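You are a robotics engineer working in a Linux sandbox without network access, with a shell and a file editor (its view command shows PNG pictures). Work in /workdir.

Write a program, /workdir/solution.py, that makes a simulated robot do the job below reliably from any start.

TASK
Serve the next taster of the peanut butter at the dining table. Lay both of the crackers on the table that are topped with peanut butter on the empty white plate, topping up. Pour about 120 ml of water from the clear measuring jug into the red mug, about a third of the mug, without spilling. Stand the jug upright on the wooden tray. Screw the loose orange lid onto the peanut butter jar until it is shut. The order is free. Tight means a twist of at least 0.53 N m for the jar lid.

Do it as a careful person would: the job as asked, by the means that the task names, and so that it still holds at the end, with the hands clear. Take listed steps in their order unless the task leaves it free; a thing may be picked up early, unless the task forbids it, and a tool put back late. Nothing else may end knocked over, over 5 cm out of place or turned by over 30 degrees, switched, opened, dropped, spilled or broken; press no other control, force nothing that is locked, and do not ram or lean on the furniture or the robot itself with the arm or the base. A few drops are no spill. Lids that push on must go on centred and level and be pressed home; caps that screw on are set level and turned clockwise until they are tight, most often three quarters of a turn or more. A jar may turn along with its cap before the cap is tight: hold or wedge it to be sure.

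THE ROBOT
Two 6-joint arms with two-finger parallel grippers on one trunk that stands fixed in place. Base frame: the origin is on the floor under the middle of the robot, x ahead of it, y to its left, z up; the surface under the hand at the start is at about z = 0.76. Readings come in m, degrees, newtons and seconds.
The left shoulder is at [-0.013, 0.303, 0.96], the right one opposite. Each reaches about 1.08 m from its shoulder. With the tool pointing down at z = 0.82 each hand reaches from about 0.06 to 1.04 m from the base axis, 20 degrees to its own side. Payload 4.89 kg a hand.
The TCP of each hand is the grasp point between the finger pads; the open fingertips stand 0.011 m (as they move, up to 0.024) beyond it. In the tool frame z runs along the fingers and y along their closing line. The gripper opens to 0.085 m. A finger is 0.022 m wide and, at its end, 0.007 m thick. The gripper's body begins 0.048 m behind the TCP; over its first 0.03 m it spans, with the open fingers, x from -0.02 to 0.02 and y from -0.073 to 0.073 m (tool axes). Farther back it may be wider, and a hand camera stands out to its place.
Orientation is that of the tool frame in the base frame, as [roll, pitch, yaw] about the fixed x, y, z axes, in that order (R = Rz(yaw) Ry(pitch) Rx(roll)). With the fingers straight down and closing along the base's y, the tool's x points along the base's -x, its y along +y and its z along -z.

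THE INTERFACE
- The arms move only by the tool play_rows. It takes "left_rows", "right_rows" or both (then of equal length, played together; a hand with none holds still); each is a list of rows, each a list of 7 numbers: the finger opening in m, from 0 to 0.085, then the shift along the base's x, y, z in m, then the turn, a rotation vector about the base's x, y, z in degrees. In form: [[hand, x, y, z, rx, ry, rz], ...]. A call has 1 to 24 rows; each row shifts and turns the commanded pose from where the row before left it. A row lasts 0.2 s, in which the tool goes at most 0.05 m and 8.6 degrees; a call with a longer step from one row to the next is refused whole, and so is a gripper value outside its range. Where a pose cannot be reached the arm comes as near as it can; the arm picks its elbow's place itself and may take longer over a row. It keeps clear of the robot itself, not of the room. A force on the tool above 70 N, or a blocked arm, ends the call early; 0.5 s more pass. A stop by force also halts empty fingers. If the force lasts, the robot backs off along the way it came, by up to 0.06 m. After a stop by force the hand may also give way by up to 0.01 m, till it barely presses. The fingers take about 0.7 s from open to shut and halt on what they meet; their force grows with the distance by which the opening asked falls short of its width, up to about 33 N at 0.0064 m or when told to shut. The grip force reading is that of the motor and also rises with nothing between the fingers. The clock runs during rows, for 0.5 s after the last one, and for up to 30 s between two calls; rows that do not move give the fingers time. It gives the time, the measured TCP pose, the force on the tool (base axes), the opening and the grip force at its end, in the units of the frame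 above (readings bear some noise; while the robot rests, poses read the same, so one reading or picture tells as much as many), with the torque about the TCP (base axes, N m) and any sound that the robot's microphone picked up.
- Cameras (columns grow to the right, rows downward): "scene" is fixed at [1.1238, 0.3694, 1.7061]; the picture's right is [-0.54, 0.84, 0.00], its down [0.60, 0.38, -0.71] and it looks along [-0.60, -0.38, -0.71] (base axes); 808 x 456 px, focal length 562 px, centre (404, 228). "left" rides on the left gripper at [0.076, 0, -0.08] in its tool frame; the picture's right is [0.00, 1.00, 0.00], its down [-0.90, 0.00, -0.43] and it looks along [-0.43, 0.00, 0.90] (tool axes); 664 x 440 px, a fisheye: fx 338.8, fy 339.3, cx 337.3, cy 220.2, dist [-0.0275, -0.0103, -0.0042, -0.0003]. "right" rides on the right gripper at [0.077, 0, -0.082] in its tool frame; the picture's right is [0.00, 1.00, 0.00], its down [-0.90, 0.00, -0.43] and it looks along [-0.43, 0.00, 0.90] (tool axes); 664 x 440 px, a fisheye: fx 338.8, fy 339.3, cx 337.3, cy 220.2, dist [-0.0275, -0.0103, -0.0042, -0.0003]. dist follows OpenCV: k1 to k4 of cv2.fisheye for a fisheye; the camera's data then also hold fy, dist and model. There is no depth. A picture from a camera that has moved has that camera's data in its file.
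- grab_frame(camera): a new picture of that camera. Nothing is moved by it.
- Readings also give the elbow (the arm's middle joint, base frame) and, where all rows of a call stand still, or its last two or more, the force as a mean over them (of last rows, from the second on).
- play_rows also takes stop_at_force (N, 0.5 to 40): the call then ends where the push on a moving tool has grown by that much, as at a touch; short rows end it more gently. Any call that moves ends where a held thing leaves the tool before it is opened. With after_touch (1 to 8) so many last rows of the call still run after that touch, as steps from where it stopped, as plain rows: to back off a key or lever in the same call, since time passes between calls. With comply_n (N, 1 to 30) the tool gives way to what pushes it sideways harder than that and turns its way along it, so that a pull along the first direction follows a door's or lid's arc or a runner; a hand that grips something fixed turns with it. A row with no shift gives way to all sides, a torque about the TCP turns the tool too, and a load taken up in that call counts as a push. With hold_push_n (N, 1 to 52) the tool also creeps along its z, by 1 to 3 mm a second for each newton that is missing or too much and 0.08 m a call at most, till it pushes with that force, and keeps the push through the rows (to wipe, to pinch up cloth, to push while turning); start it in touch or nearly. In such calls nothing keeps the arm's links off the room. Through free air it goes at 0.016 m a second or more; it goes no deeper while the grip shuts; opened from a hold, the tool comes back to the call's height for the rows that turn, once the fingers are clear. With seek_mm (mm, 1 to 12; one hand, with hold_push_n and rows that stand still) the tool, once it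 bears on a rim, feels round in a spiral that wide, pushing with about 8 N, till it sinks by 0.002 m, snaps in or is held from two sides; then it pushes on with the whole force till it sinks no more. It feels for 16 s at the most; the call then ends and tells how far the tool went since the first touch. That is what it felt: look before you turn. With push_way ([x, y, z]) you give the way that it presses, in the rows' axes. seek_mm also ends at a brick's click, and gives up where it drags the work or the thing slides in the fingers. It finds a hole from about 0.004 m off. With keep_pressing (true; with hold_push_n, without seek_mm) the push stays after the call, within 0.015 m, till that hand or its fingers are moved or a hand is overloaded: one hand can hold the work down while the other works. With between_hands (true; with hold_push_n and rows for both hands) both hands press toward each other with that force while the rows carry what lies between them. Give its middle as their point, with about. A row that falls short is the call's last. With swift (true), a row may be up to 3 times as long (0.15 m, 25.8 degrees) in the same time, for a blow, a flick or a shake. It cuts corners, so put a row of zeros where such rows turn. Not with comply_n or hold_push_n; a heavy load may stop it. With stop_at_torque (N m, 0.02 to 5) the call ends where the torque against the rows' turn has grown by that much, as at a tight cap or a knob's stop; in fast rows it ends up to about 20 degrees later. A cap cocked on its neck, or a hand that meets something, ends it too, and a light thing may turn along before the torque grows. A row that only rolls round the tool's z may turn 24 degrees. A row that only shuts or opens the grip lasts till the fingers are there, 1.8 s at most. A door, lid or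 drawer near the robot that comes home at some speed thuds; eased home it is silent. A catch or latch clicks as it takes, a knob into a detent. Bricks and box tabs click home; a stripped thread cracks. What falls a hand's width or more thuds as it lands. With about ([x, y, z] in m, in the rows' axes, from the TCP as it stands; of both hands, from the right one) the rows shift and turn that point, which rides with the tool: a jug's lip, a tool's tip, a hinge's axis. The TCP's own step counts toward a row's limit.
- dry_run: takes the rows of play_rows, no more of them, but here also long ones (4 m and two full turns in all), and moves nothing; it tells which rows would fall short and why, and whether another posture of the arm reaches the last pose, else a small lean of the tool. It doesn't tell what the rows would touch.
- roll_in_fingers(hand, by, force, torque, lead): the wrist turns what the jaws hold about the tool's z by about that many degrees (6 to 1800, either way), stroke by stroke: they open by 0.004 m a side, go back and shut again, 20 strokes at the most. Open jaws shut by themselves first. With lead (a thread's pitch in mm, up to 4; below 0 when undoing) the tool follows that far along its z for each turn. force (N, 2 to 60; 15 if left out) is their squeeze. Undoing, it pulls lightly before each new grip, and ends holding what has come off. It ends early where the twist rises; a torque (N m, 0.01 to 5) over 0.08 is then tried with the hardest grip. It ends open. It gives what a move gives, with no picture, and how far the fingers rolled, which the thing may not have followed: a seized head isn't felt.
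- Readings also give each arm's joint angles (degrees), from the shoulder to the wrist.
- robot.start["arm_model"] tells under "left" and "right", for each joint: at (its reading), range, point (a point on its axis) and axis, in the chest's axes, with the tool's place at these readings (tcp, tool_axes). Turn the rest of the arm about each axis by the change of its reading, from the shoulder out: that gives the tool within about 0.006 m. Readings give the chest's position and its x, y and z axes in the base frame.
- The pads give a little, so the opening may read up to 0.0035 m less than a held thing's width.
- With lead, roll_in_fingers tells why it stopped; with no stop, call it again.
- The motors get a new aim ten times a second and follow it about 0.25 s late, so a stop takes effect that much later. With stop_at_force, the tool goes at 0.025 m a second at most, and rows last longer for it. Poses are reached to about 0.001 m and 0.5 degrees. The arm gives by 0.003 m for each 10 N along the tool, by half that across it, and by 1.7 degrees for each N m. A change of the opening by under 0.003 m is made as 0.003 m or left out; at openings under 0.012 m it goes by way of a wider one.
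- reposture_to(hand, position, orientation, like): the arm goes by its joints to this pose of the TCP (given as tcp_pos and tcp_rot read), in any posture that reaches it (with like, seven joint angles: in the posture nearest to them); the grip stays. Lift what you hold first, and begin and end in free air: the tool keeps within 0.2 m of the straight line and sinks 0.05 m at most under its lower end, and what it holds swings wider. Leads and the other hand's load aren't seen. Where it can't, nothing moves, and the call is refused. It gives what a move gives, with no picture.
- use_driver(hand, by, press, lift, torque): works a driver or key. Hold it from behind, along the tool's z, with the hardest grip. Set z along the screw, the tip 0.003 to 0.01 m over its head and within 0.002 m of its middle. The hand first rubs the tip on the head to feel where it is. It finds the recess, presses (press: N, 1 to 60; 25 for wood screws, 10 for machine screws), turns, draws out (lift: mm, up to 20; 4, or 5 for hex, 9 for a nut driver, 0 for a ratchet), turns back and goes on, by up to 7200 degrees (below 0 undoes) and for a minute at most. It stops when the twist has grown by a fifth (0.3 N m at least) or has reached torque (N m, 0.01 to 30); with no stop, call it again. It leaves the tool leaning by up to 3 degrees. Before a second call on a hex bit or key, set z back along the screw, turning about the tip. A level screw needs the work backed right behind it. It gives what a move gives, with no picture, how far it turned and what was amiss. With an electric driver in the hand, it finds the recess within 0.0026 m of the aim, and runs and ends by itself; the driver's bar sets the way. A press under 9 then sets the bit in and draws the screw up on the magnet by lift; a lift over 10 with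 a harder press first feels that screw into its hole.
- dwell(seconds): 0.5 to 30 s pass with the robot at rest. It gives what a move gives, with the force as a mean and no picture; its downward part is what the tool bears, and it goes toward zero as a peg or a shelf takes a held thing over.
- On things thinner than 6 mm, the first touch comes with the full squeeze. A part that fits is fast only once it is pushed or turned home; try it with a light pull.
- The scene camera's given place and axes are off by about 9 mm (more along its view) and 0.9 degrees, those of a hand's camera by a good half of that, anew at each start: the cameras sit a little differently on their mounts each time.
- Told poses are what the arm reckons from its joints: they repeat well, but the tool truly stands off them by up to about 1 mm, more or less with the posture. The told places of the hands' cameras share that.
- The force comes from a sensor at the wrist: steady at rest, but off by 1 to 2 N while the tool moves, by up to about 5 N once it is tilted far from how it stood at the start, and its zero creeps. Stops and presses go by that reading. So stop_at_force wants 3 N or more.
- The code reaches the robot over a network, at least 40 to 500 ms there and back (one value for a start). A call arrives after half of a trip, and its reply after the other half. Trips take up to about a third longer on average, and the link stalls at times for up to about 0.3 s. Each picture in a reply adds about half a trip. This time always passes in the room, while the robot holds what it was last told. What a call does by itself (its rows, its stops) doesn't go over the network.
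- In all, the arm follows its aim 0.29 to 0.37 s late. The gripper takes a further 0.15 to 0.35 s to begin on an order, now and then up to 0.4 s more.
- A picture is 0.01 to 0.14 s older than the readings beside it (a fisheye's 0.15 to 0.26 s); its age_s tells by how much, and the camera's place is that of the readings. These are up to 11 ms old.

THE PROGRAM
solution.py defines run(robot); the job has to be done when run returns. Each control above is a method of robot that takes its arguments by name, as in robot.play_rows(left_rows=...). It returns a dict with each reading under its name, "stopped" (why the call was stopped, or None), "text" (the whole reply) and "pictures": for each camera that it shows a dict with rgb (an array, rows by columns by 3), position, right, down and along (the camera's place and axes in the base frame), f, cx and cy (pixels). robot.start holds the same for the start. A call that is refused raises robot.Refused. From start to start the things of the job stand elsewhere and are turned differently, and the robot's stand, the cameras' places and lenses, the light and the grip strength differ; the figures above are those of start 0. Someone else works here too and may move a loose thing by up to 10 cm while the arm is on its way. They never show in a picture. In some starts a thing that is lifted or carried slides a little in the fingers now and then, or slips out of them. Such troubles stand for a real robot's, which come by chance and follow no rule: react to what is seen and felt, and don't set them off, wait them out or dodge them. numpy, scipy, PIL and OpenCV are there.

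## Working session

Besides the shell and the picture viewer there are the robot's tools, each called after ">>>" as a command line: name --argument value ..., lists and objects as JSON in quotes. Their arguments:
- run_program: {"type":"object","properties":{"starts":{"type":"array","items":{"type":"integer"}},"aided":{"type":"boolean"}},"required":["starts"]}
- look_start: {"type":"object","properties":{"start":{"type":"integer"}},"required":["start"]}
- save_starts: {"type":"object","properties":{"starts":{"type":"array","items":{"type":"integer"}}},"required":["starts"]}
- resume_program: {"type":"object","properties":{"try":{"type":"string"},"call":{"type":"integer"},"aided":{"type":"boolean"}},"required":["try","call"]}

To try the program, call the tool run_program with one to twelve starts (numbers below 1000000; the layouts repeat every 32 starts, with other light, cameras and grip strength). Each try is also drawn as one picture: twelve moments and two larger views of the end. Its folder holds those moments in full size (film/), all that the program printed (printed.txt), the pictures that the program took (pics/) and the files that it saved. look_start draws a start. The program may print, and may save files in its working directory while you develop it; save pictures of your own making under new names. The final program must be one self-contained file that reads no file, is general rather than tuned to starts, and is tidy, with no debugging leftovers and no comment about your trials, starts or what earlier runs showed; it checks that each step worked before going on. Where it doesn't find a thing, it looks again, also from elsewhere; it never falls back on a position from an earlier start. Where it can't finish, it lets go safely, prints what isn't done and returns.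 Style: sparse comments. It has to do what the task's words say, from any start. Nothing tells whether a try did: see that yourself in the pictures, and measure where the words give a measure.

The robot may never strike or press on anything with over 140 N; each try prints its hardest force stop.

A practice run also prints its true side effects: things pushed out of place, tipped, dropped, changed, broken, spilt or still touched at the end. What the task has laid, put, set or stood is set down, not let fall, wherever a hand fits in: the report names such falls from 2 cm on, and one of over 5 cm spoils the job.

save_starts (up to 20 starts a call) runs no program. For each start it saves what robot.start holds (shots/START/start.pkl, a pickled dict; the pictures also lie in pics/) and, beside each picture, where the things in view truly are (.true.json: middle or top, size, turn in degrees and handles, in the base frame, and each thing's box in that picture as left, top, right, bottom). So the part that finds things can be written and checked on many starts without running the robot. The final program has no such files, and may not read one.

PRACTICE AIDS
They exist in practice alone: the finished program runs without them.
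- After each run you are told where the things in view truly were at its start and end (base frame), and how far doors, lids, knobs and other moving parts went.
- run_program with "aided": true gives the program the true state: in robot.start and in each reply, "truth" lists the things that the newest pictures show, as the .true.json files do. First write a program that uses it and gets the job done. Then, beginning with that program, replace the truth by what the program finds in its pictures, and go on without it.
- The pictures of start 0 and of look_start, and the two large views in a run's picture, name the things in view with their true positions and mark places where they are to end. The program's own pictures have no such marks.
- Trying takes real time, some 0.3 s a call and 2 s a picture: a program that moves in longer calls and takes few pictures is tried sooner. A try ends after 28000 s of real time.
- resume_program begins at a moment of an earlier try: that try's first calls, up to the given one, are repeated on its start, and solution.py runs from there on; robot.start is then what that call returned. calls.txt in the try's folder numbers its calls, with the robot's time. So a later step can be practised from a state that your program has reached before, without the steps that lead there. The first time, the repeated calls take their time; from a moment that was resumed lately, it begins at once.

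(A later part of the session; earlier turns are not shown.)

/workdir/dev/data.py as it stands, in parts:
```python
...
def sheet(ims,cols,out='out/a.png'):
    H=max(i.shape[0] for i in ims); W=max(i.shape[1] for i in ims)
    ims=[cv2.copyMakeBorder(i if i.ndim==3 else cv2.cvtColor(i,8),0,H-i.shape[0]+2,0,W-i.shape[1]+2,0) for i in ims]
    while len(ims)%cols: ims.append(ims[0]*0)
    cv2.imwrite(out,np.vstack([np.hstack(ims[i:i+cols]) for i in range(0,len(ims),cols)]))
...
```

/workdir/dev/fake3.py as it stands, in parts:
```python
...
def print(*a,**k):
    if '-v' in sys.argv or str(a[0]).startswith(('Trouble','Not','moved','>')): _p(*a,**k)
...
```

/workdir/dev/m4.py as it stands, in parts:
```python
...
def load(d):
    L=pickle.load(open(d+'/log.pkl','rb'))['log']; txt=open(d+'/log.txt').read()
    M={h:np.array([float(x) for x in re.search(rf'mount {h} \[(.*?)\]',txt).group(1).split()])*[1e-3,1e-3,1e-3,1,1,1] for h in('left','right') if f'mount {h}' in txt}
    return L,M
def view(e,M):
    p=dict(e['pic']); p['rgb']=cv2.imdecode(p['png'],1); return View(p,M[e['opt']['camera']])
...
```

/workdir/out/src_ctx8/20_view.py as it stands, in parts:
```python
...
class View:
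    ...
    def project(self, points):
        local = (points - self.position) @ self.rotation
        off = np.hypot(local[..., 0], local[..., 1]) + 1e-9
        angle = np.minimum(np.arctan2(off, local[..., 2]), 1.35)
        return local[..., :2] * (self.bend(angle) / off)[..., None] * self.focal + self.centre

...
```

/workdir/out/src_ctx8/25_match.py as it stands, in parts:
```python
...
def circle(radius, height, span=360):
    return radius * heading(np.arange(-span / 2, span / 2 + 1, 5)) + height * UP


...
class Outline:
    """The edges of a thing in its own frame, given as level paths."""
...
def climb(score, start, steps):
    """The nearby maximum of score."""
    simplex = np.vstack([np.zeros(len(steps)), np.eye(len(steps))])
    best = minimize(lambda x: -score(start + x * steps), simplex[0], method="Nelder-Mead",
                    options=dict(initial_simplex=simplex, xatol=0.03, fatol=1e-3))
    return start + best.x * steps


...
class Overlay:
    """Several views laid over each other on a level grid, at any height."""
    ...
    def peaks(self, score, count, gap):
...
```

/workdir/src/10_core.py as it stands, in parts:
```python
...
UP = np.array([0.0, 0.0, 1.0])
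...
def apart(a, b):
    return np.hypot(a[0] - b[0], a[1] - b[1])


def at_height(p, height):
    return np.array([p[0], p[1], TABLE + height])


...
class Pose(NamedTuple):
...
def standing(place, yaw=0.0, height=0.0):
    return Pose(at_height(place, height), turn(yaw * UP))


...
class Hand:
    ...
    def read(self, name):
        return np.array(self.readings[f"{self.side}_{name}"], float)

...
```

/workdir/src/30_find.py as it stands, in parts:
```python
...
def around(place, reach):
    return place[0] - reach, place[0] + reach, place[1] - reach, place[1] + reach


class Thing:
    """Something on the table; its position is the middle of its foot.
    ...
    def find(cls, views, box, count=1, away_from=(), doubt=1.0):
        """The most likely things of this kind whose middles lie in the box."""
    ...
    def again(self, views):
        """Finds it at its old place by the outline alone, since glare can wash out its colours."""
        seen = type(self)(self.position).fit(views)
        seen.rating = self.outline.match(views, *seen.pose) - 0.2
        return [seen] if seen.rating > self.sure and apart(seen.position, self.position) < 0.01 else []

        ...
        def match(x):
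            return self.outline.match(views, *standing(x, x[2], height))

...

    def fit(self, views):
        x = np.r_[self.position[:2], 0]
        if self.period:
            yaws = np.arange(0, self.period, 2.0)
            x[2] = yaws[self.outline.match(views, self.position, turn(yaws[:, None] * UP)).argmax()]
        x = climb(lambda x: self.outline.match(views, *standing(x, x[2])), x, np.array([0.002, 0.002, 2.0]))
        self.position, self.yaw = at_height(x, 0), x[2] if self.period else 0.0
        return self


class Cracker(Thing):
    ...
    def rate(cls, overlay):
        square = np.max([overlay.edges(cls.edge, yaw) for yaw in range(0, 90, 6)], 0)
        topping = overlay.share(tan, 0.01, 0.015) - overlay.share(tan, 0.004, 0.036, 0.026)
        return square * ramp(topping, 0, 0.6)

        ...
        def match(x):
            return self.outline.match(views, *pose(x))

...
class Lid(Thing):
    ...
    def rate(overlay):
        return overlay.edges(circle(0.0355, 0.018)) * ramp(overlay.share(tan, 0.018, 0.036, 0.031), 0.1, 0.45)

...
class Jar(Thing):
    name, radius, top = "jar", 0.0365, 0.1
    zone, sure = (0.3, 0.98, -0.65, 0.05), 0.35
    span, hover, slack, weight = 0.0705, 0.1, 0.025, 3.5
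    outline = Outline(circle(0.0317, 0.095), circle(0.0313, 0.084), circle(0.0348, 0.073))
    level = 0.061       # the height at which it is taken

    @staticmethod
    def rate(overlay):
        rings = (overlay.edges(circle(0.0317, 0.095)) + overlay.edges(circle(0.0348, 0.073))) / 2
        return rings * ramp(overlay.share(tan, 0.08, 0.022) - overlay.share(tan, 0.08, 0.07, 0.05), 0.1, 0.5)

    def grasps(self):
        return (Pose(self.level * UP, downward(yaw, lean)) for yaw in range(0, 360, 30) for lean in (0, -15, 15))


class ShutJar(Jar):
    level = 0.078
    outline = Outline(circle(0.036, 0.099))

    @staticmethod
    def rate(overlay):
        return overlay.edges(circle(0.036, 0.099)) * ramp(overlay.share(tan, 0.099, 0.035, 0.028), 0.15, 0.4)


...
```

```bash
cd /workdir; sed -n 300,560p src/50_job.py; cat dev/rec.py dev/all.sh dev/ed.py
```

```text
        else:
            distance, sides = 0.035, across + np.arange(-60, 61, 20)
        options = [standing(middle + distance * heading(side), side + flip - azimuth_of(grasp.rotation[:, 0]), Plate.floor)
                   for side in sides for flip in (0, 180)]

        def rate(pose):
            tool = pose @ grasp
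            rating = self.table.comfort(self.hand, [], [tool.raised(0.05), tool, tool.backed(cracker.hover)],
                                        skip=[self.plate, twin])
            return rating and rating + 300 * (pose.position - middle) @ heading(across)

        return best(options, rate, "reach the plate")

    def lay(self, cracker):
        table, hand, plate = self.table, self.hand, self.plate
        table.take(hand, cracker)
        place = self.choose_place(cracker, hand.grasp)
        if apart(cracker.position, plate.position) > 0.17:
            gate = Pose(plate.position + 0.15 * unit(cracker.position - plate.position), place.rotation)
            gate = gate.raised(cracker.lift) @ hand.grasp
            if table.way(hand, gate)[0] > cracker.slack:
                table.go(hand, gate, still=0)
        table.settle(hand, plate, lambda: (self.choose_place(cracker, hand.grasp) @ hand.grasp).raised(0.022))
        table.set_down(hand, self.choose_place(cracker, hand.grasp))
        table.update(cracker, [hand.look()], 0.012)


class Closing:
    """The jar is brought to where one hand can hold it while the other screws the lid on."""

    def __init__(self, table):
        self.table, self.left, self.right = table, table.left, table.right
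        (self.jar,), (self.lid,) = table.known(Jar), table.known(Lid)
        self.home, self.bench, self.turned, self.tight = None, None, 0.0, False

    def holding(self, place, azimuth=110):
        """The holder's poses: above the jar, behind it, and round it."""
        hold = Pose(at_height(place, 0.036) - 0.005 * heading(azimuth), frame(heading(azimuth, -18), UP))
        return hold.backed(0.05).raised(0.1), hold.backed(0.035), hold

    def bring_jar(self):
        table, hand, jar = self.table, self.right, self.jar
        if self.bench is not None:
            return
        grasp = table.reach_for(hand, jar)
        self.home = self.home or jar.pose
        table.seize(hand, jar, grasp)

        def rate(place):
            if hand.plan([standing(place, jar.yaw) @ hand.grasp]):
                return table.comfort(hand, [], self.holding(place), skip=[self.lid])

        bench = table.free_place(jar, (0.42, -0.15), rate)
        table.haul(hand, standing(bench, jar.yaw))
        self.bench = bench

    def do(self):
        if self.tight:
            return
        self.bring_jar()
        if isinstance(self.jar, ShutJar):
            self.hold_jar()
        else:
            self.fetch_lid()
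            self.hold_jar()
            self.seat_lid()
        self.screw()
        self.let_go()

    def fetch_lid(self):
        """Gets the lid into the left hand, top up."""
        table, lid = self.table, self.lid
        if not lid.rating:
            table.search(table.employ(self.left if lid.position[1] > 0 else self.right), lid)
        for _ in range(2):
            hand = self.left if lid.top_up else self.right
            table.bring_to(hand, lid)
            grasp = table.reach_for(hand, lid)
            if lid.top_up == (hand is self.left):
                break
        table.seize(hand, lid, grasp)
        hand.grasp = Pose(grasp.position, downward(0))
        if hand is self.right:
            self.hand_over()

    def hand_over(self):
        """The right hand holds the lid out top first and the left takes it from that side."""
        table, left, right, lid = self.table, self.left, self.right, self.lid

        def offering(place):
            return [Pose(at_height(place, 0.24), frame(heading(*way), UP)) for way in ((135, -30), (115, 20))]

        def rate(place):
            halfway, offer = offering(place)
            rating = table.comfort(right, [halfway], [offer, offer.backed(0.06)])
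            return rating and rating - 60 * apart(place, (0.45, -0.15))

        halfway, offer = offering(best([(x, y) for x in (0.4, 0.45, 0.5) for y in (-0.15, -0.1, -0.05, 0)], rate,
                                       "hand the lid over"))
        table.go(right, Pose(halfway.position, right.pose.rotation), still=0)
        right.move(halfway, still=0)
        right.move(offer, pace=0.6)
        top = right.pose @ right.grasp.inverse
        inward = top.rotation[:, 2]
        closing = right.pose.rotation[:, 1]
        meet = Pose(top.position - 0.0005 * inward, frame(inward, -closing * np.sign(closing[0])))
        left.grip(OPEN)
        table.go(left, Pose(meet.backed(0.1).raised(0.1).position, frame(-UP, meet.rotation[:, 0])), still=0)
        left.move(meet.backed(0.1), still=0)
        left.move(meet.backed(0.035), pace=0.5, still=0)
        left.approach(meet)
        if abs(left.grip(0) - lid.span) > 0.004:
            left.release()
            left.move(meet.backed(0.1))
            raise Trouble("the left hand missed the lid")
        right.release()
        lid.top_up, left.load, left.grasp = True, lid, Pose(0.0185 * UP, downward(0))
        right.move(right.pose.backed(0.06), pace=0.5, still=0)
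        left.move(left.pose.backed(0.06), pace=0.5, still=0)

    def hold_jar(self):
        table, left, right, jar = self.table, self.left, self.right, self.jar
        table.go(left, overhead(jar.position + [0, 0.17, 0], 0.24, 155), still=0)
        right.grip(OPEN)
        above, behind, hold = self.holding(jar.position)
        right.move(above)
        if table.update(jar, [right.look()], 0.03) is None:
            self.bench = None
            raise Trouble("the jar is not where it was stood")
        above, behind, hold = self.holding(jar.position)
        right.move(behind, pace=0.5, still=0)
        right.approach(hold)
        if abs(right.grip(0) - jar.span) > 0.004:
            raise Trouble("the jar is not squarely between the fingers")

    def seat_lid(self):
        table, left, jar = self.table, self.left, self.jar
        table.go(left, overhead(jar.position - 0.06 * heading(150), 0.2, 150))
        if table.update(jar, [left.look()], 0.015) is None:
            raise Trouble("the jar's neck was not seen")
        table.check_hold(left)
        seated = standing(jar.position, 150 - azimuth_of(left.grasp.rotation[:, 0]), 0.084) @ left.grasp
        left.move(seated.raised(0.03), pace=0.5, still=0)
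        left.move(seated.raised(0.02), pace=0.2)
        if not left.feel(0.03, 4):
            raise Trouble("the lid did not meet the jar")
        if left.pose.height > seated.height + 0.005:
            left.feel(0.015, 5)
        if left.pose.height > seated.height + 0.005:
            left.play([[0] * 7] * 3, hold_push_n=8, seek_mm=6)
        if abs(left.pose.height - seated.height) > 0.005:
            left.move(seated.raised(0.03), pace=0.3)
            raise Trouble("the lid does not sit on the neck")
        centre = (left.pose @ left.grasp.inverse).position
        left.release()
        shut = ShutJar(at_height(centre, 0))
        shut.yaw = jar.yaw
        table.things = [thing for thing in table.things if thing not in (jar, self.lid)] + [shut]
        self.jar = shut

    def grip_lid(self, yaw):
        for _ in range(2):      # the arm gives way when it lets go, so the first move may miss
            self.left.move(overhead(self.jar.position, 0.1, yaw))
        if abs(self.left.grip(0) - Lid.span) > 0.004:
            raise Trouble("the lid is not squarely between the fingers")

    def stroke(self):
        """Turns the lid on, by small steps once it resists; returns whether it will go no farther."""
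        left, before, twists = self.left, self.turned, [0.0] * 30
        self.grip_lid(150)
        left.wait()
        free, start = left.read("moment")[2], left.yaw
        resists = left.play([[0, 0, 0, 0, 0, 0, -3]] * 24, hold_push_n=6, stop_at_torque=0.25)
        while True:
            self.turned = before + wrap(start - left.yaw)
            if not resists or self.turned - before > 90:
                return False
            left.wait()
            twists.append(left.read("moment")[2] - free)
            pads_slip = np.mean(twists[-30:]) > 0.62
            if pads_slip or np.mean(twists[-3:]) > (TIGHT if self.turned > THREAD else 0.45):
                return True
            left.play([[0, 0, 0, 0, 0, 0, -np.clip(3 * (TIGHT - twists[-1]), 0.8, 2.5)]])

    def turn_back(self):
        for _ in range(int(self.turned / 72 + 1.5)):
            self.grip_lid(80)
            self.left.play([[0, 0, 0, 0, 0, 0, 3]] * 24)
            self.left.release()
        self.turned = 0.0

    def screw(self):
        left = self.left
        if apart(left.pose.position, self.jar.position) > 0.02:
            left.grip(OPEN)
            self.table.go(left, overhead(self.jar.position, 0.14, 150))
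            left.approach(overhead(self.jar.position, 0.1, 150))
        for _ in range(12):
            binds = self.stroke()
            self.tight = binds and self.turned > THREAD
            left.release()
            if self.tight:
                return
            if binds:
                self.turn_back()
        raise Trouble("the lid does not come tight")

    def let_go(self):
        left, right = self.left, self.right
        left.move(left.pose.raised(0.1), pace=0.5, still=0)
        self.table.rest(left)
        right.release()
        right.move(right.pose.backed(0.035), pace=0.3, still=0)
        right.move(right.pose.backed(0.015).raised(0.14), pace=0.6, still=0)

    def return_jar(self):
        table, hand, jar = self.table, self.right, self.jar
        if self.home is None or apart(jar.position, self.home.position) < 0.015:
            return

        def then(grasp, hover):
            tool = self.home @ grasp
            return table.comfort(hand, [hover], [tool.raised(0.04), tool, tool.backed(jar.hover)], skip=[jar])

        table.take(hand, jar, then)
        table.haul(hand, self.home)
        table.confirm(hand, jar)


def attempt(table, what, step, refused, tries=12):
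    """Runs a step until it works; the step returns what is left amiss, if anything."""
    for _ in range(tries):
        try:
            amiss = step()
            break
        except (Trouble, refused) as trouble:
            amiss = trouble
            print("Trouble:", trouble)
        try:
            table.recover()
        except (Trouble, refused) as trouble:
            print("Trouble:", trouble)
    if amiss:
        print(f"Not done: {what} ({amiss})")
    return not amiss


def run(robot):
    table = Table(robot)
    if attempt(table, "the whole job", table.explore, robot.Refused, tries=3):
        water, closing, crackers = Water(table), Closing(table), Crackers(table)
        for what, step in (("pouring the water and standing the jug on the tray", water.do),
                           ("screwing the lid on", closing.do),
                           ("laying the crackers on the plate", crackers.do),
                           ("putting the jar back", closing.return_jar)):
            attempt(table, what, step, robot.Refused)
    attempt(table, "drawing the hands back", table.finish, robot.Refused, tries=2)


# ---- dev recorder
import pickle as _pk, sys as _sys, traceback as _tb
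_LOG=[]; TRUTH=[]
class _Rec:
    def __init__(s,robot): s._r=robot; s.start=robot.start; s.Refused=robot.Refused; s.last=robot.start; s.n=0; s._t(robot.start)
    now=[]
    def _t(s,r):
        for t in r.get('truth') or []:
            if 'centre' not in t: continue
            same=[o for o in TRUTH if o['name']==t['name']]
            if t['name'] in('mug','topped cracker','peanut butter dollop','teaspoon'): same=[o for o in same if apart(o['centre'],t['centre'])<.03]
            for o in same: TRUTH.remove(o)
            TRUTH.append(t)
        s.now=TRUTH
    def __getattr__(s,name):
        f=getattr(s._r,name)
        def call(**k):
            r=f(**k); s._t(r); s.n+=1
            fr=_sys._getframe(1); st=[]
            while fr and fr.f_code.co_name!='run': st.append(fr.f_code.co_name); fr=fr.f_back
            e=dict(call=name,n=s.n,stack=st[::-1],truth=r.get('truth'),opt={a:b for a,b in k.items() if 'rows' not in a},tag=getattr(s,'_tag',''))
            if name=='grab_frame':
                p=dict(r['pictures'][k['camera']]); p['png']=cv2.imencode('.png',p.pop('rgb'))[1]; e['pic']=p
            else: s.last=r
            e['state']={a:b for a,b in s.last.items() if a not in('pictures','arm_model','truth','text')}
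            _LOG.append(e); return r
        return call
    _tag=''
_print=print; _F=open('log.txt','w'); _RB=[]
def print(*a,**k):
    t=_RB[0].last.get('clock',0) if _RB else 0
    a=[round(float(x),4) if isinstance(x,float) else x for x in a]
    _print(f'{_RB[0].n if _RB else 0:4d} {t:6.1f}',*a,file=_F,flush=True)
    if str(a[0]).startswith(('Trouble','Not done','served')): _print(_RB[0].n,*a)
_NM={'cracker':'topped cracker','lid':'jar lid','jar':'peanut butter jar','plate':'snack plate','red mug':'mug','jug':'measuring jug','tray':'wooden tray','cruet stand':'pine cone'}
def _err(th):
    T=[t for t in _RB[0].now if t['name']==_NM[th.name]]
    if not T: return ''
    ax=lambda t:np.array(t['centre'])-{'mug':.019,'measuring jug':.015}.get(t['name'],0)*heading(t['yaw'])
    t=min(T,key=lambda t:apart(ax(t),th.position)); e=((th.position-ax(t))[:2]*1e3).round(1)
    return f'err {e} '+(f'{wrap(th.yaw-t["yaw"]-180*(th.name=="jug"),th.period):.1f}' if th.period else '')+(' BIG' if np.hypot(*e)>6 else '')
def _hook(cls,name,after):
    f=getattr(cls,name)
    def g(s,*a,**k):
        pre=getattr(a[0],'grasp',None) if a else None
        r=f(s,*a,**k); after(s,a,r,pre); return r
    setattr(cls,name,g)
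if 'Table' in globals():
    _hook(Table,'update',lambda s,a,r,p:print('update',a[0].name,a[0].position[:2],'off',r,'rating',round(a[0].rating,2),_err(a[0])))
    _hook(Table,'explore',lambda s,a,r,p:[print('seek',t.name,t.position[:2],round(t.rating,2),_err(t)) for t in s.things])
    _hook(Table,'survey',lambda s,a,r,p:print('mount',a[0].side,a[0].mount*[1e3,1e3,1e3,1,1,1]))
    _hook(Table,'seize',lambda s,a,r,p:print('took',a[1].name,a[0].side,'yaw',round(a[0].yaw),'lean',round(np.linalg.norm(swing_and_yaw(a[0].pose.rotation)[0])),'w',a[0].width,'h',a[0].pose.height))
    _hook(Table,'gauge',lambda s,a,r,p:print('gauge',a[1].name,r,_err(a[1])))
    _hook(Mug,'water',lambda s,a,r,p:print('level',r and round(r),'tilt',_W and round(_W[0].tilt,1)))
    _W=[]; _hook(Water,'__init__',lambda s,a,r,p:_W.append(s))
    _hook(Water,'pour',lambda s,a,r,p:print('served',round(s.served),'az',s.azimuth))
    _hook(Closing,'stroke',lambda s,a,r,p:print('stroke',r,'turned',round(s.turned),'moment',s.left.read('moment')[2],'h',s.left.pose.height))
    _hook(Closing,'screw',lambda s,a,r,p:print('served lid turned',round(s.turned)))
    _hook(Table,'check_hold',lambda s,a,r,p:a[0].grasp is p or print('hold',a[0].load.name,a[0].side,((a[0].grasp.inverse@p).position*1e3).round(1),turn_vector((a[0].grasp.inverse@p).rotation).round(1)))
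    _hook(Cracker,'study',lambda s,a,r,p:print('study',r,s.pose.position,'tilt',round(s.tilt),'yaw',round(s.yaw%90),'rating',round(s.rating,2),[(t['centre'],t['yaw']%90,t['tilt']) for t in _LOG[-1]['truth'] or [] if t['name']=='topped cracker' and apart(t['centre'],s.position)<.05]))
    _hook(Hand,'feel',lambda s,a,r,p:print('feel',s.load and s.load.name,r,'h',s.pose.height,'foot',s.load and (s.pose@s.grasp.inverse).height))
_run=run
def run(robot):
    np.set_printoptions(precision=4,suppress=True,linewidth=170)
    _RB.append(_Rec(robot))
    try: _run(_RB[0])
    except Exception: _tb.print_exc(file=_sys.stdout)
    finally: print('end'); _pk.dump(dict(log=_LOG,model=robot.start.get('arm_model')),open('log.pkl','wb'))
cd /workdir; (python3 dev/fake3.py $(seq 0 15) "$@" > /tmp/f1.txt 2>&1 & python3 dev/fake3.py $(seq 16 31) "$@" > /tmp/f2.txt 2>&1; wait; cat /tmp/f1.txt /tmp/f2.txt | sed -e 's/time [0-9]* calls [0-9]* pics [0-9]*//' -e 's/ jar 0.0 0//' -e "s/[]',[]//g" | cut -c1-130 | uniq > /tmp/all.txt; grep -v -B0 '^> [0-9]' -A1 /tmp/all.txt | head -50; echo; grep '^> [0-9]' /tmp/all.txt | awk '{for(i=1;i<=NF;i++){if($i=="gap")g=$(i+1);if($i=="arms")a=$(i+1)} printf "%s:%s/%s ",$2,g,a}')
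import os; os.chdir('/workdir')
def sub(p,old,new):
    s=open(p).read(); assert s.count(old)==1,(p,old,s.count(old)); open(p,'w').write(s.replace(old,new))
def between(p,a,b,new):
    s=open(p).read(); assert s.count(a)==1,(a,s.count(a)); i=s.index(a); j=s.index(b,i); open(p,'w').write(s[:i]+new+s[j:])
C,V,M,F,T,J='src/10_core.py','src/20_view.py','src/25_match.py','src/30_find.py','src/40_table.py','src/50_job.py'
```

```bash
cd /workdir; cat dev/l7.py; cat dev/m4.py; cat runs/030_start17/log.txt | head -60; (bash dev/all.sh > /tmp/all0.txt 2>&1 &)
```

```text
exec(open('/workdir/dev/m4.py').read().split("if __name__")[0])
ims=[]
for d,n in (('runs/030_start17',43),('runs/030_start17',62),('runs/029_start17',169)):
    L,M=load(d); e=L[n-1]; v=view(e,M); t=[t for t in e['truth'] if t['name']=='peanut butter jar'][0]; c=np.array(t['centre'])
    f=Jar.find([v],around(c,.1),1)[0]; im=cv2.resize(v.rgb[...,::-1].copy(),None,fx=2,fy=2)
    for P,col in((standing(c),(0,255,0)),(f.pose,(255,0,255))):
        for p in v.project(Jar.outline.points+P.position)[::2]: cv2.circle(im,tuple((p*2).astype(int)),1,col,-1)
        print(d,n,P.position-c,Jar.outline.match([v],*P),M['right']*[1e3,1e3,1e3,1,1,1])
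    u,w=(v.project(at_height(c,.08))*2).astype(int); ims.append(lab(im[max(w-200,0):w+200,u-210:u+210],n))
sheet(ims,3)
exec(open('/workdir/dev/data.py').read())
import re
def load(d):
    L=pickle.load(open(d+'/log.pkl','rb'))['log']; txt=open(d+'/log.txt').read()
    M={h:np.array([float(x) for x in re.search(rf'mount {h} \[(.*?)\]',txt).group(1).split()])*[1e-3,1e-3,1e-3,1,1,1] for h in('left','right') if f'mount {h}' in txt}
    return L,M
def view(e,M):
    p=dict(e['pic']); p['rgb']=cv2.imdecode(p['png'],1); return View(p,M[e['opt']['camera']])
def toolof(e,h='right'):
    st=e['state']; return Pose(np.array(st[h+'_tcp_pos']),Rotation.from_euler('xyz',st[h+'_tcp_rot'],degrees=True).as_matrix())
if __name__=='__main__' and 'm4' in sys.argv[0]:
  zs=np.arange(-.006,.034,.002); ims=[]
  for d in sorted(glob.glob('runs/023_start*')):
    L,M=load(d); k=0
    for e in L:
        if 'pic' in e and 'check_hold' in e['stack'] and 'seize' in e['stack']:
            t=[t for t in e['truth'] if t['name']=='peanut butter jar']; 
            if not t or k>2: continue
            k+=1; t=t[0]; v=view(e,M); tool=toolof(e); shut='return_jar' in e['stack']; yaw=swing_and_yaw(tool.rotation)[1]
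            lev=.085 if shut else .066; slide=tool.position[2]-lev-(t['centre'][2]-.048)
            o=Outline(circle(.0361,.102,100),circle(.0361,.084,100)) if shut else Outline(circle(.0317,.095,100),circle(.0313,.084,100),circle(.0348,.073,100))
            S=np.array([max(o.match([v],tool.position-(lev+z)*UP+dx*heading(yaw),turn(yaw*UP)) for dx in np.arange(-.004,.0041,.001)) for z in zs])
            print(d[-7:],e['n'],shut,'slide',round(slide*1e3),'best',round(zs[S.argmax()]*1e3),' '.join(f'{int(s*100):2d}' for s in S),'F',e['state']['right_force'][2])
            if k==1 or shut: ims.append(lab(v.rgb[150:,180:500,::-1],d[-7:]))
  sheet(ims,6)
  19   27.1 mount right [-4.6787 -3.5682  7.458  -0.4316  0.3532  0.0259]
  39   60.6 mount left [ 0.579   4.7489 -5.2846 -0.0903  0.0014  0.4373]
  39   60.6 seek cruet stand [ 0.6323 -0.6625] 0.53 err [ 3.3 -3.5] 
  39   60.6 seek jug [ 0.2599 -0.091 ] 0.6 err [ 0.1 -1.1] 0.5
  39   60.6 seek red mug [0.3358 0.163 ] 0.85 err [-2.9  1. ] 
  39   60.6 seek tray [0.3741 0.4835] 0.76 err [-1.9 -0.5] -0.3
  39   60.6 seek jar [ 0.702  -0.4533] 0.78 err [-1.  -0.3] 
  39   60.6 seek lid [ 0.5971 -0.2056] 0.89 err [-1.9  0.4] 
  39   60.6 seek plate [ 0.6185 -0.0305] 0.63 err [-1.5 -0.5] 
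  39   60.6 seek cracker [ 0.5118 -0.3377] 0.58 err [-1.2  1.3] -0.4
  39   60.6 seek cracker [ 0.5904 -0.4424] 0.57 err [-2.6 -0.4] -0.4
  43   76.2 update jar [ 0.6979 -0.4566] off 0.0053 rating 0.65 err [-5.1 -3.6]  BIG
  49   89.7 took jar right yaw -150 lean 0 w 0.0718 h 0.091
  50   94.1 haul leg 6 False [ 0.6803 -0.3824  0.8514] [-0.1 -0.4 -2.9] 0.0718
  50   94.1 served inject
  51   98.0 haul leg 8 True [ 0.6296 -0.3317  0.8507] [-0.3  0.4  0.2] 0.0762
  52   99.2 feel jar True h 0.088 foot 0.027
  54  103.0 Trouble: the jar slid down in the fingers
  59  108.7 update jar [ 0.6348 -0.3253] off 0.0083 rating 0.64 err [0.8 0.7] 
  62  112.3 update jar [ 0.632  -0.3294] off 0.005 rating 0.6 err [-2.  -3.4] 
  68  125.3 took jar right yaw -150 lean 0 w 0.0718 h 0.09
  69  128.3 haul leg 5 False [ 0.5999 -0.3033  0.8515] [-0.1 -0.3 -3. ] 0.0718
  70  134.9 haul leg 9 False [ 0.48   -0.2219  0.8512] [ 0.5 -0.4 -2.6] 0.0718
  71  139.6 haul leg 7 False [ 0.4199 -0.1494  0.8515] [ 0.2 -0.6 -3.4] 0.0718
  73  144.3 feel jar True h 0.0607 foot -0.0003
  78  151.6 update lid [ 0.5961 -0.2067] off 0.0015 rating 0.77 err [-2.9 -0.7] 
  83  163.1 took lid right yaw -151 lean 0 w 0.0725 h 0.0493
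 101  206.8 update jar [ 0.4212 -0.1506] off 0.0007 rating 0.6 err [-0.8 -1.6] 
 107  218.0 update jar [ 0.4211 -0.1497] off 0.0009 rating 0.74 err [ 0.1 -0.7] 
 109  219.2 hold lid left [-0.2 -0.   3.3] [ 0.  -0.5 -0. ]
 112  225.5 feel lid True h 0.1049 foot 0.0831
 118  239.0 stroke False turned 72 moment 0.08 h 0.0996
 124  254.6 stroke False turned 143 moment 0.09 h 0.0997
 130  270.1 stroke False turned 215 moment 0.06 h 0.0988
 177  323.8 stroke True turned 269 moment 0.94 h 0.0998
 178  325.4 served lid turned 269
 186  341.0 update jar [ 0.4189 -0.1483] off 0.0027 rating 0.72 err [-3.1  0.7] 
 189  344.8 update jar [ 0.4206 -0.147 ] off 0.0021 rating 0.76 err [-1.4  2. ] 
 195  358.1 took jar right yaw 90 lean 0 w 0.0729 h 0.1082
 196  369.9 haul leg 13 False [ 0.6403 -0.302   0.8683] [-1.2  0.6 -3.1] 0.0729
 197  377.4 haul leg 10 False [ 0.6978 -0.4566  0.8686] [-1.1  0.8 -3.1] 0.0729
 199  382.1 feel jar True h 0.0792 foot 0.0012
 203  387.2 update jar [ 0.6975 -0.4567] off 0.0005 rating 0.77 err [-0.5  2.3] 
 203  387.2 end
```

```bash
cd /workdir; cat dev/l6.py | head -40; cat dev/data.py | head -30
```

```text
exec(open('/workdir/dev/l4.py').read().split("def run(")[0])
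def fit(v,tool,play,polish,prior=.02):
    held=Pose(.0185*UP,downward(0)).inverse
    def slid(x):
        R=turn(x[2:].T); return Pose(np.stack([x[0],0*x[0],x[1]],-1)+R@held.position,R@held.rotation)
    def score(x,views):
        p,r=slid(x); return Lid.held.match(views,tool.position+p@tool.rotation.T,tool.rotation@r)-prior*np.linalg.norm(x.T/play,axis=-1)
    x=summit(lambda x:score(x,[v.soft]+[v]*(polish==2)),np.outer(play,[-1,1]))
    if polish==1: x=climb(lambda x:score(x,[v]),x,np.array(play)/20)
    return slid(x)
for name,play,polish in(('now',(.012,.012,.1,12,.1),0),('polish',(.012,.012,.1,12,.1),1),('both',(.012,.012,.1,12,.1),2),('tilt6',(.012,.012,.1,6,.1),0),('tilt0',(.012,.012,.1,.1,.1),0)):
    E=[]
    for d,s,v,tool,c,t in D:
        if s!='left': continue
        g=fit(v,tool,play,polish); P=tool@g; e=((g.position+g.rotation@[0,0,.009]-c)*1e3)[[0,2]]; E.append([*e,np.degrees(np.arccos(P.rotation[2,2])),t['tilt']])
    E=np.array(E); print(name,'mean',E.mean(0).round(1),'sd',E.std(0).round(1),'max',abs(E).max(0).round(1)); print('   ',E[:,2].round(0),E[:,1].round(0))
import pickle,glob,os,sys,time
os.chdir('/workdir')
for f in sorted(glob.glob('src/[123]*.py')): exec(compile(open(f).read(),f,'exec'))
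np.set_printoptions(precision=4,suppress=True,linewidth=170)
class Run:
    def __init__(s,d,recal=False):
        s.dir=d; s.name=d.split('_start')[-1]; D=pickle.load(open(d+'/log.pkl','rb')); s.log=D['log']; s.shots=[e for e in s.log if 'pic' in e]
        s.truth=[]
        for e in s.log:
            for t in e['truth'] or []:
                if 'centre' in t and not any(o['name']==t['name'] and apart(o['centre'],t['centre'])<.03 for o in s.truth): s.truth.append(t)
        f=d+'/mount.pkl'
        if recal or not os.path.exists(f):
            s.mount={h:np.zeros(6) for h in('left','right')}
            s.mount={h:calibrate([s.view(e) for e in s.shots if e['opt']['camera']==h and(e['tag'] not in('','plate') or 'survey' in e['stack'])],b) for h,b in(('right',(.3,.9,-.58,.1)),('left',(.2,.8,-.35,.35)))}
            pickle.dump(s.mount,open(f,'wb'))
        s.mount=pickle.load(open(f,'rb'))
    def view(s,e):
        p=dict(e['pic']); p['rgb']=cv2.imdecode(p['png'],1); v=View(p,s.mount[e['opt']['camera']]); v.e=e; return v
    def views(s,tag,cam=None): return [s.view(e) for e in s.shots if (e['tag']==tag or tag in e['stack']) and cam in(None,e['opt']['camera'])]
    def T(s,name): return [t for t in s.truth if t['name']==name and not(name=='mug' and t['centre'][0]>.6)]
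    def axis(s,name):
        t=s.T(name)[0]; return np.array(t['centre'])-{'mug':.019,'measuring jug':.015}.get(name,0)*heading(t['yaw'])
def runs(pat='014',**k): return [Run(d,**k) for d in sorted(glob.glob(f'runs/{pat}_start*'))]
def ortho(v,c,w,h,n=150):
    g=Grid((c[0]-w,c[0]+w,c[1]-w,c[1]+w),2*w/n); return np.ascontiguousarray(v.sample(g.points(h),v.rgb)[0][:n,:n][::-1,::-1,::-1])
def sheet(ims,cols,out='out/a.png'):
    H=max(i.shape[0] for i in ims); W=max(i.shape[1] for i in ims)
    ims=[cv2.copyMakeBorder(i if i.ndim==3 else cv2.cvtColor(i,8),0,H-i.shape[0]+2,0,W-i.shape[1]+2,0) for i in ims]
    while len(ims)%cols: ims.append(ims[0]*0)
```

```bash
cd /workdir; cat > dev/l8.py <<'E'
exec(open('/workdir/dev/m4.py').read().split("if __name__")[0])
D=[]
for d in sorted(glob.glob('runs/02[3-9]_start*')+glob.glob('runs/03*_start*')):
    try: L,M=load(d)
    except Exception: continue
    if len(M)<2: continue
    for e in L:
        st=e['stack']
        if 'pic' in e and 'return_jar' not in st and (('bring_jar' in st and 'seize' not in st) or 'hold_jar' in st or ('seat_lid' in st and 'check_hold' not in st)):
            t=[t for t in e['truth'] or [] if t['name']=='peanut butter jar']
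            if t and t[0]['tilt']<1 and t[0]['centre'][2]<.811:
                D.append((d[5:],'bring' if 'bring_jar' in st else 'hold' if 'hold_jar' in st else 'seat',e,M,np.array(t[0]['centre'])))
pickle.dump(D,open('/tmp/jar.pkl','wb')); print(len(D))
rs=np.arange(.024,.0385,.0005); hs=np.arange(.06,.101,.001)
S=np.zeros((len(hs),len(rs)))
sub=D[::2]
for d,k,e,M,c in sub:
    v=view(e,M)
    for i,h in enumerate(hs):
        for j,r in enumerate(rs): S[i,j]+=Outline(circle(r,h)).match([v],*standing(c))
S/=len(sub)
print('   ',' '.join(f'{r*1e4:3.0f}' for r in rs))
for h,row in list(zip(hs,S))[::-1]: print(f'{h*1e3:3.0f}',' '.join(f'{x*100:3.0f}' for x in row))
E
python3 dev/l8.py
```

```text
96
    240 245 250 255 260 265 270 275 280 285 290 295 300 305 310 315 320 325 330 335 340 345 350 355 360 365 370 375 380
101  26  27  29  31  33  36  40  43  47  49  51  53  55  56  57  55  53  49  45  41  36  32  29  27  25  23  21  19  18
100  27  28  29  31  34  37  40  43  46  49  52  55  58  60  61  60  58  55  50  45  39  34  30  27  25  23  21  20  19
 99  27  28  29  31  34  37  40  43  45  48  52  56  60  63  64  65  64  61  56  50  43  36  30  27  24  23  21  20  20
 98  28  29  30  31  34  37  40  43  46  48  51  56  61  65  67  68  68  66  62  56  48  40  32  27  24  22  21  20  20
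 97  29  30  30  32  34  37  40  43  46  49  52  56  61  66  70  72  72  71  68  62  54  45  35  28  24  22  21  21  20
 96  29  30  31  32  34  37  40  43  47  50  54  57  62  66  70  73  75  74  72  67  60  50  40  31  26  23  22  21  20
 95  29  31  32  33  34  37  40  43  47  51  55  59  63  67  71  74  76  76  75  71  65  56  46  36  29  25  23  21  20
 94  30  31  32  33  35  37  40  43  48  52  57  61  65  68  71  74  76  77  76  73  69  61  52  42  33  28  25  22  20
 93  30  32  33  34  35  37  40  43  48  54  59  63  67  70  72  74  76  76  76  74  71  65  57  48  39  32  28  24  21
 92  31  32  33  34  35  37  40  44  49  55  61  66  69  71  73  75  75  75  76  75  72  67  61  53  44  37  32  27  23
 91  31  33  34  35  36  37  40  44  50  57  63  67  71  73  74  75  75  75  75  74  72  69  64  57  49  42  36  31  26
 90  31  33  34  36  36  38  40  45  51  58  64  69  72  74  75  75  75  75  74  73  72  70  65  59  52  45  39  34  30
 89  30  32  34  36  37  38  41  46  53  60  66  70  73  74  75  76  75  74  73  73  72  70  66  61  55  48  42  37  33
 88  30  32  34  36  37  39  43  48  54  61  67  71  73  75  75  76  75  74  74  73  72  70  66  62  57  51  45  41  36
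 87  29  31  33  36  38  40  44  49  56  62  68  72  74  75  75  75  75  75  74  73  71  69  66  62  58  52  48  43  39
 86  28  30  33  36  38  41  45  50  56  63  69  73  75  76  75  75  75  75  75  73  71  69  66  63  59  54  50  45  41
 85  26  29  32  36  39  42  46  51  56  63  69  74  76  76  76  75  75  75  74  73  71  68  66  63  60  56  51  47  43
 84  25  28  32  35  39  43  47  51  56  62  68  73  76  77  77  77  76  76  74  72  70  68  66  64  61  57  52  48  44
 83  24  28  31  35  40  43  47  51  56  61  66  72  76  78  78  78  78  77  74  71  69  67  66  65  63  59  54  49  45
 82  23  27  31  35  40  44  47  51  55  59  65  71  74  77  79  80  79  77  75  71  69  67  66  65  63  60  56  51  47
 81  22  26  31  36  40  43  47  50  54  58  63  69  73  77  79  80  80  78  75  72  69  67  66  65  64  61  57  53  49
 80  22  26  30  35  39  43  46  49  53  56  61  67  72  76  79  80  79  78  75  72  70  68  67  66  64  62  59  55  51
 79  22  26  30  34  38  42  45  48  51  55  59  65  71  75  78  78  78  77  75  73  71  70  69  67  65  63  60  57  53
 78  22  26  29  33  37  40  44  47  50  53  58  63  69  74  76  77  77  76  74  73  72  71  70  69  67  64  62  58  54
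 77  23  26  29  32  35  39  42  45  48  52  56  62  67  71  74  76  76  75  74  74  73  73  72  71  69  67  64  60  56
 76  24  26  29  31  34  37  40  43  46  50  54  60  65  69  72  74  74  74  74  74  73  73  73  72  71  69  66  62  57
 75  24  27  29  31  33  35  38  41  44  48  52  57  63  67  70  72  72  73  73  73  73  73  73  73  73  71  68  64  59
 74  24  27  29  31  32  34  37  39  42  45  49  54  60  64  68  70  71  72  72  73  73  73  74  74  74  73  70  66  61
 73  24  26  29  30  32  34  36  38  40  43  46  51  56  61  65  68  69  71  72  72  73  73  74  75  75  74  72  68  63
 72  24  26  28  30  32  34  35  37  38  41  44  47  52  56  61  65  68  70  71  72  73  74  75  75  76  75  73  69  64
 71  24  26  27  30  32  34  35  36  37  39  41  44  48  52  57  62  66  69  70  72  73  74  75  76  76  75  73  70  66
 70  24  25  27  29  31  33  35  36  37  38  39  41  44  48  53  58  63  67  70  72  73  75  76  76  76  75  74  71  67
 69  24  25  27  28  30  32  34  35  36  36  38  39  42  45  49  53  59  64  68  72  74  75  76  76  76  75  74  72  68
 68  24  25  26  28  30  32  33  34  35  35  37  38  40  42  45  49  55  60  66  71  74  75  76  76  76  75  74  72  69
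 67  24  25  26  27  29  31  32  33  34  34  35  37  38  40  42  46  51  57  63  68  73  75  76  76  76  75  74  72  69
 66  24  25  26  27  28  30  31  32  33  33  34  35  37  39  41  44  48  54  59  65  70  73  75  75  76  76  75  73  69
 65  24  25  26  27  28  29  30  31  32  32  33  34  35  37  40  43  46  51  56  61  66  70  73  74  76  76  75  73  70
 64  24  25  25  26  27  28  29  30  31  31  32  33  34  36  39  42  46  50  54  58  62  66  70  72  74  75  75  73  70
 63  23  24  25  26  27  27  28  29  29  30  31  31  33  36  39  42  45  49  52  56  59  62  66  70  73  74  74  73  70
 62  23  24  25  25  26  27  27  28  28  29  29  30  32  35  38  41  45  48  51  54  56  59  63  66  70  72  73  72  70
 61  23  23  24  25  26  26  27  27  28  28  28  29  31  34  38  41  44  47  50  53  55  57  60  63  66  69  71  71  69
 60  22  23  24  24  25  26  26  26  27  27  27  28  31  34  37  40  43  46  49  51  53  56  58  60  62  65  68  69  68
```

```bash
cd /workdir; cat > dev/l9.py <<'E'
exec(open('/workdir/dev/m4.py').read().split("if __name__")[0])
D=pickle.load(open('/tmp/jar.pkl','rb'))
O=lambda *a:Outline(*(circle(r,h) for r,h in a))
alts={'now':(Jar.outline,None),
 'b1':(Jar.outline,O((.036,.095))),
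 'b2':(Jar.outline,O((.036,.095),(.0265,.09))),
 'b3':(O((.0325,.094),(.0315,.081),(.0355,.071)),O((.036,.095),(.0265,.09))),
 'b4':(O((.0325,.094),(.0355,.071)),O((.0355,.096),(.032,.064))),
 'b5':(O((.033,.094),(.0295,.087),(.0355,.071)),O((.0355,.096),(.0265,.09))),
 'b6':(O((.0325,.094),(.0315,.081),(.0355,.071)),None),
}
E={k:[] for k in alts}
for d,k,e,M,c in D:
    v=view(e,M)
    ov=Overlay([v],around(c,.1),.002); r=Jar.rate(ov); p=ov.peaks(r,1,.03)[0][1]
    for name,(a,b) in alts.items():
        f=lambda x:a.match([v],*standing(x))-(.6*b.match([v],*standing(x)) if b else 0)
        x=climb(f,p[:2],np.array([.002,.002])); E[name].append((x-c[:2])*1e3)
K=np.array([k for _,k,*_ in D])
for name in alts:
    e=np.linalg.norm(E[name],axis=1)
    print(name,*[f'{k}: med {np.median(e[K==k]):.1f} top {np.sort(e[K==k])[-4:].round(1)}' for k in('bring','hold','seat')])
E
python3 dev/l9.py; cat /tmp/all0.txt
```

```text
now bring: med 1.7 top [2.9 3.4 3.8 5.2] hold: med 2.1 top [2.8 3.6 3.8 4.4] seat: med 1.2 top [ 2.2  2.5  5.8 10.2]
b1 bring: med 1.5 top [2.8 2.8 2.9 3.2] hold: med 1.7 top [2.7 2.8 3.6 7.3] seat: med 0.9 top [ 4.7  5.1  7.1 10. ]
b2 bring: med 1.7 top [2.8 3.  3.  3.3] hold: med 1.8 top [2.3 2.8 4.2 6.7] seat: med 0.7 top [1.7 4.6 6.8 8.4]
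b3 bring: med 2.0 top [3.2 3.4 3.4 3.5] hold: med 1.0 top [1.7 1.8 2.2 6.8] seat: med 0.7 top [1.6 4.5 7.1 7.5]
b4 bring: med 1.7 top [2.6 2.6 3.6 4. ] hold: med 1.1 top [3.1 4.3 4.6 8.5] seat: med 0.7 top [3.6 4.3 7.1 8.7]
b5 bring: med 1.5 top [3.  3.2 3.3 3.8] hold: med 1.3 top [2.9 4.1 4.2 6.7] seat: med 0.7 top [4.  4.3 7.2 8.9]
b6 bring: med 1.7 top [2.9 3.  3.2 3.7] hold: med 1.1 top [1.5 1.5 2.7 3.4] seat: med 1.1 top [4.1 5.3 7.1 9. ]
```

```bash
cd /workdir; cat >> dev/l9.py <<'E'
ims=[]
for i,(d,k,e,M,c) in enumerate(D):
    if max(np.linalg.norm(E[n][i]) for n in('now','b3'))>4.2:
        print(d,k,e['n'],e['stack'],{n:E[n][i].round(1) for n in('now','b3','b6')})
        v=view(e,M); im=cv2.resize(v.rgb[...,::-1].copy(),None,fx=2,fy=2)
        for p in v.project(Jar.outline.points+at_height(c,0))[::2]: cv2.circle(im,tuple((p*2).astype(int)),1,(0,255,0),-1)
        u,w=(v.project(at_height(c,.08))*2).astype(int); ims.append(lab(im[max(w-200,0):w+200,max(u-210,0):u+210],d+k))
sheet(ims,4)
E
python3 dev/l9.py | tail -12
```

```text
b1 bring: med 1.5 top [2.8 2.8 2.9 3.2] hold: med 1.7 top [2.7 2.8 3.6 7.3] seat: med 0.9 top [ 4.7  5.1  7.1 10. ]
b2 bring: med 1.7 top [2.8 3.  3.  3.3] hold: med 1.8 top [2.3 2.8 4.2 6.7] seat: med 0.7 top [1.7 4.6 6.8 8.4]
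b3 bring: med 2.0 top [3.2 3.4 3.4 3.5] hold: med 1.0 top [1.7 1.8 2.2 6.8] seat: med 0.7 top [1.6 4.5 7.1 7.5]
b4 bring: med 1.7 top [2.6 2.6 3.6 4. ] hold: med 1.1 top [3.1 4.3 4.6 8.5] seat: med 0.7 top [3.6 4.3 7.1 8.7]
b5 bring: med 1.5 top [3.  3.2 3.3 3.8] hold: med 1.3 top [2.9 4.1 4.2 6.7] seat: med 0.7 top [4.  4.3 7.2 8.9]
b6 bring: med 1.7 top [2.9 3.  3.2 3.7] hold: med 1.1 top [1.5 1.5 2.7 3.4] seat: med 1.1 top [4.1 5.3 7.1 9. ]
023_start0 seat 260 ['attempt', 'do', 'seat_lid', 'look'] {'now': array([ 2.4, -0.8]), 'b3': array([ 2.4, -3.8]), 'b6': array([ 3.8, -3.7])}
023_start0 seat 264 ['attempt', 'do', 'seat_lid', 'look'] {'now': array([7.5, 6.9]), 'b3': array([6.2, 4.2]), 'b6': array([6.1, 6.7])}
023_start1 seat 231 ['attempt', 'do', 'seat_lid', 'look'] {'now': array([5.7, 1. ]), 'b3': array([6. , 3.7]), 'b6': array([6.1, 3.7])}
029_start21 hold 205 ['attempt', 'do', 'hold_jar', 'look'] {'now': array([ 2.3, -3.7]), 'b3': array([0.7, 2.1]), 'b6': array([ 1.8, -2. ])}
029_start22 hold 282 ['attempt', 'do', 'hold_jar', 'look'] {'now': array([3.1, 2.2]), 'b3': array([4.6, 5. ]), 'b6': array([2. , 2.8])}
030_start17 bring 43 ['attempt', 'do', 'bring_jar', 'reach_for', 'settle', 'confirm', 'look'] {'now': array([-5.1, -1. ]), 'b3': array([-1.6, -1.3]), 'b6': array([-3.5, -1. ])}
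```

View /workdir/out/a.png

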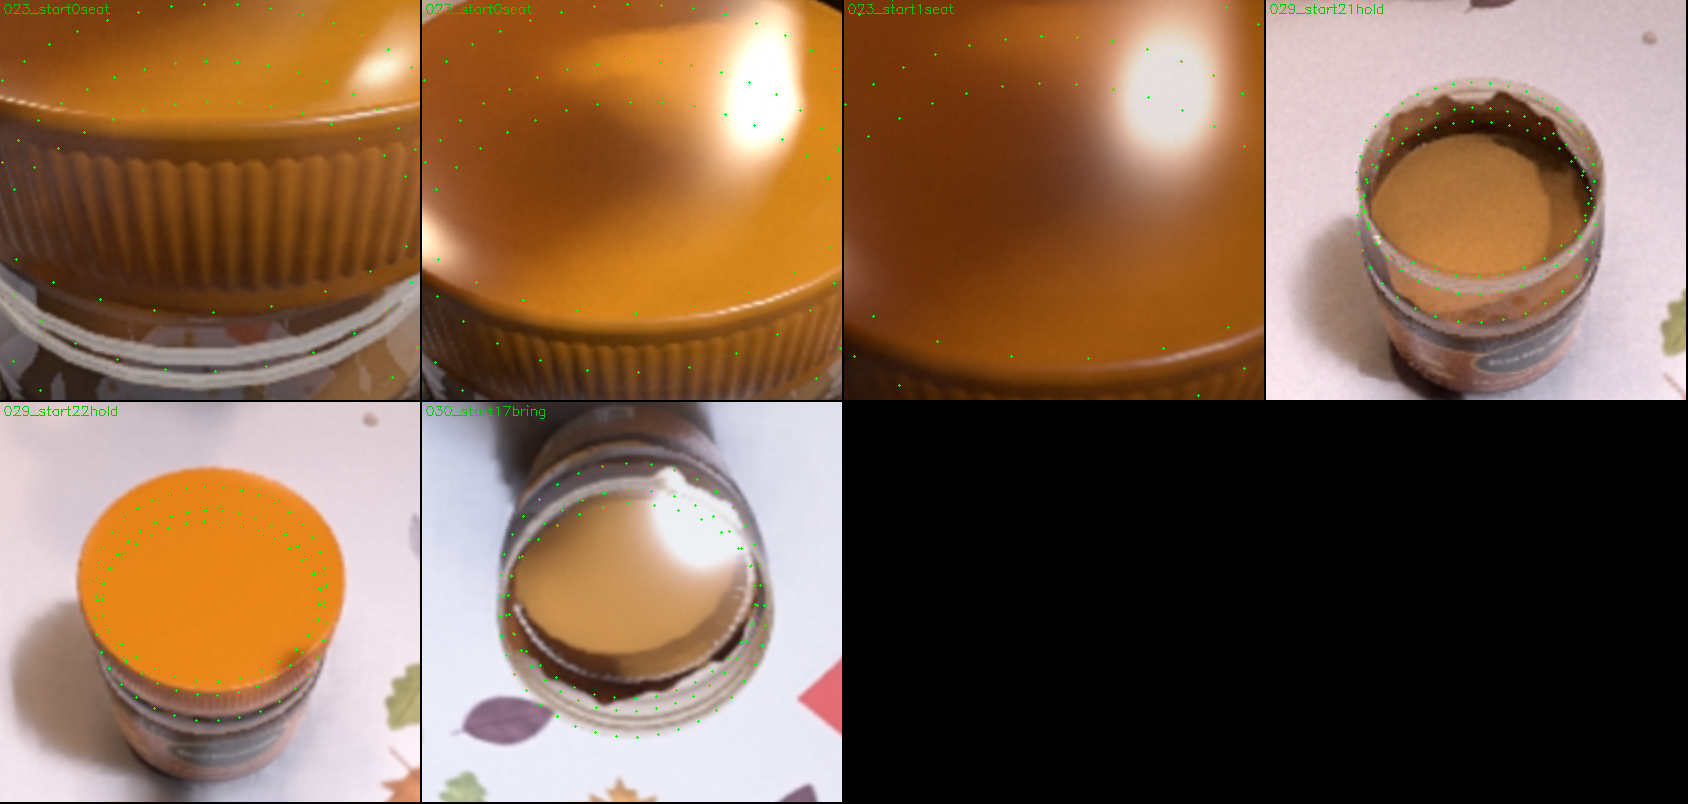

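```bash
cd /workdir; python3 - <<'E'
exec(open('/workdir/dev/ed.py').read())
sub(F,'''    outline = Outline(circle(0.0317, 0.095), circle(0.0313, 0.084), circle(0.0348, 0.073))
    level = 0.061       # the height at which it is taken
''','''    outline = Outline(circle(0.0325, 0.094), circle(0.0315, 0.081), circle(0.0355, 0.071))
    blank = Outline(circle(0.036, 0.095), circle(0.0265, 0.09))
    level = 0.061       # the height at which it is taken
''')
sub(F,'''    def grasps(self):
        return (Pose(self.level * UP''','''    def fit(self, views):
        """Its neck is a band of many edges, so it is also centred by the blank on either side."""
        def match(x):
            return self.outline.match(views, *standing(x)) - 0.6 * self.blank.match(views, *standing(x))

        self.position = at_height(climb(match, self.position[:2], np.array([0.002, 0.002])), 0)
        return self

    def grasps(self):
        return (Pose(self.level * UP''')
sub(F,'''    outline = Outline(circle(0.036, 0.099))
''','''    outline = Outline(circle(0.036, 0.099))
    fit = Thing.fit
''')
E
cat > dev/l10.py <<'E'
exec(open('/workdir/dev/m4.py').read().split("if __name__")[0])
out=[]
for d in sorted(glob.glob('runs/02[5-9]_start*')+glob.glob('runs/03*_start*')):
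    try: L,M=load(d)
    except Exception: continue
    if len(M)<2: continue
    S=[e for e in L if 'pic' in e and 'survey' in e['stack']][:12]
    t=[t for e in S for t in e['truth'] or [] if t['name']=='peanut butter jar']
    if not t: continue
    c=np.array(t[0]['centre']); V=[view(e,M) for e in S]
    f=Jar.find(V,around(c,.06),1)[0]; out.append(apart(f.position,c)*1e3)
print(np.round(out,1))
D=pickle.load(open('/tmp/jar.pkl','rb')); R=[]
for d,k,e,M,c in D:
    if d[:3]=='023' and k=='seat': continue
    v=view(e,M); j=Jar(at_height(c,0)+[.002,.002,0]); a=j.again([v]); R.append(a[0].rating if a else 0)
print(np.sort(R).round(2)[:15])
E
python3 dev/l10.py; cat /tmp/all0.txt
```

```text
[4.4 3.3 4.2 1.9 3.4 2.  4.7 2.1 2.5 4.6 4.2 3.8 3.2 2.4 2.8 5.1 3.3 1.9 2.7 2.8 2.5 2.9 1.9 2. ]
[0.   0.49 0.5  0.52 0.52 0.53 0.53 0.54 0.54 0.55 0.56 0.56 0.57 0.57 0.57]
```

```bash
cd /workdir; sleep 100; cat /tmp/all0.txt; cat /tmp/f1.txt /tmp/f2.txt | grep -c '^>'
```

```text
0:0.015/0.095 1:0.016/0.031 2:0.015/0.032 3:0.016/0.067 4:0.015/0.005 5:0.015/0.096 6:0.008/0.095 7:0.013/0.082 8:0.006/0.095 9:0.006/0.022 10:0.016/0.095 11:0.014/0.095 12:0.005/0.095 13:0.002/0.031 14:0.014/0.067 15:0.015/0.095 16:0.015/0.049 17:0.016/0.096 18:0.014/0.044 19:0.009/0.039 20:0.015/0.095 21:0.015/0.044 22:0.016/0.067 23:0.015/0.095 24:0.016/0.006 25:0.016/0.067 26:0.014/0.095 27:0.015/0.096 28:0.016/0.095 29:0.016/0.095 30:0.015/0.095 31:0.016/0.096 32
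```

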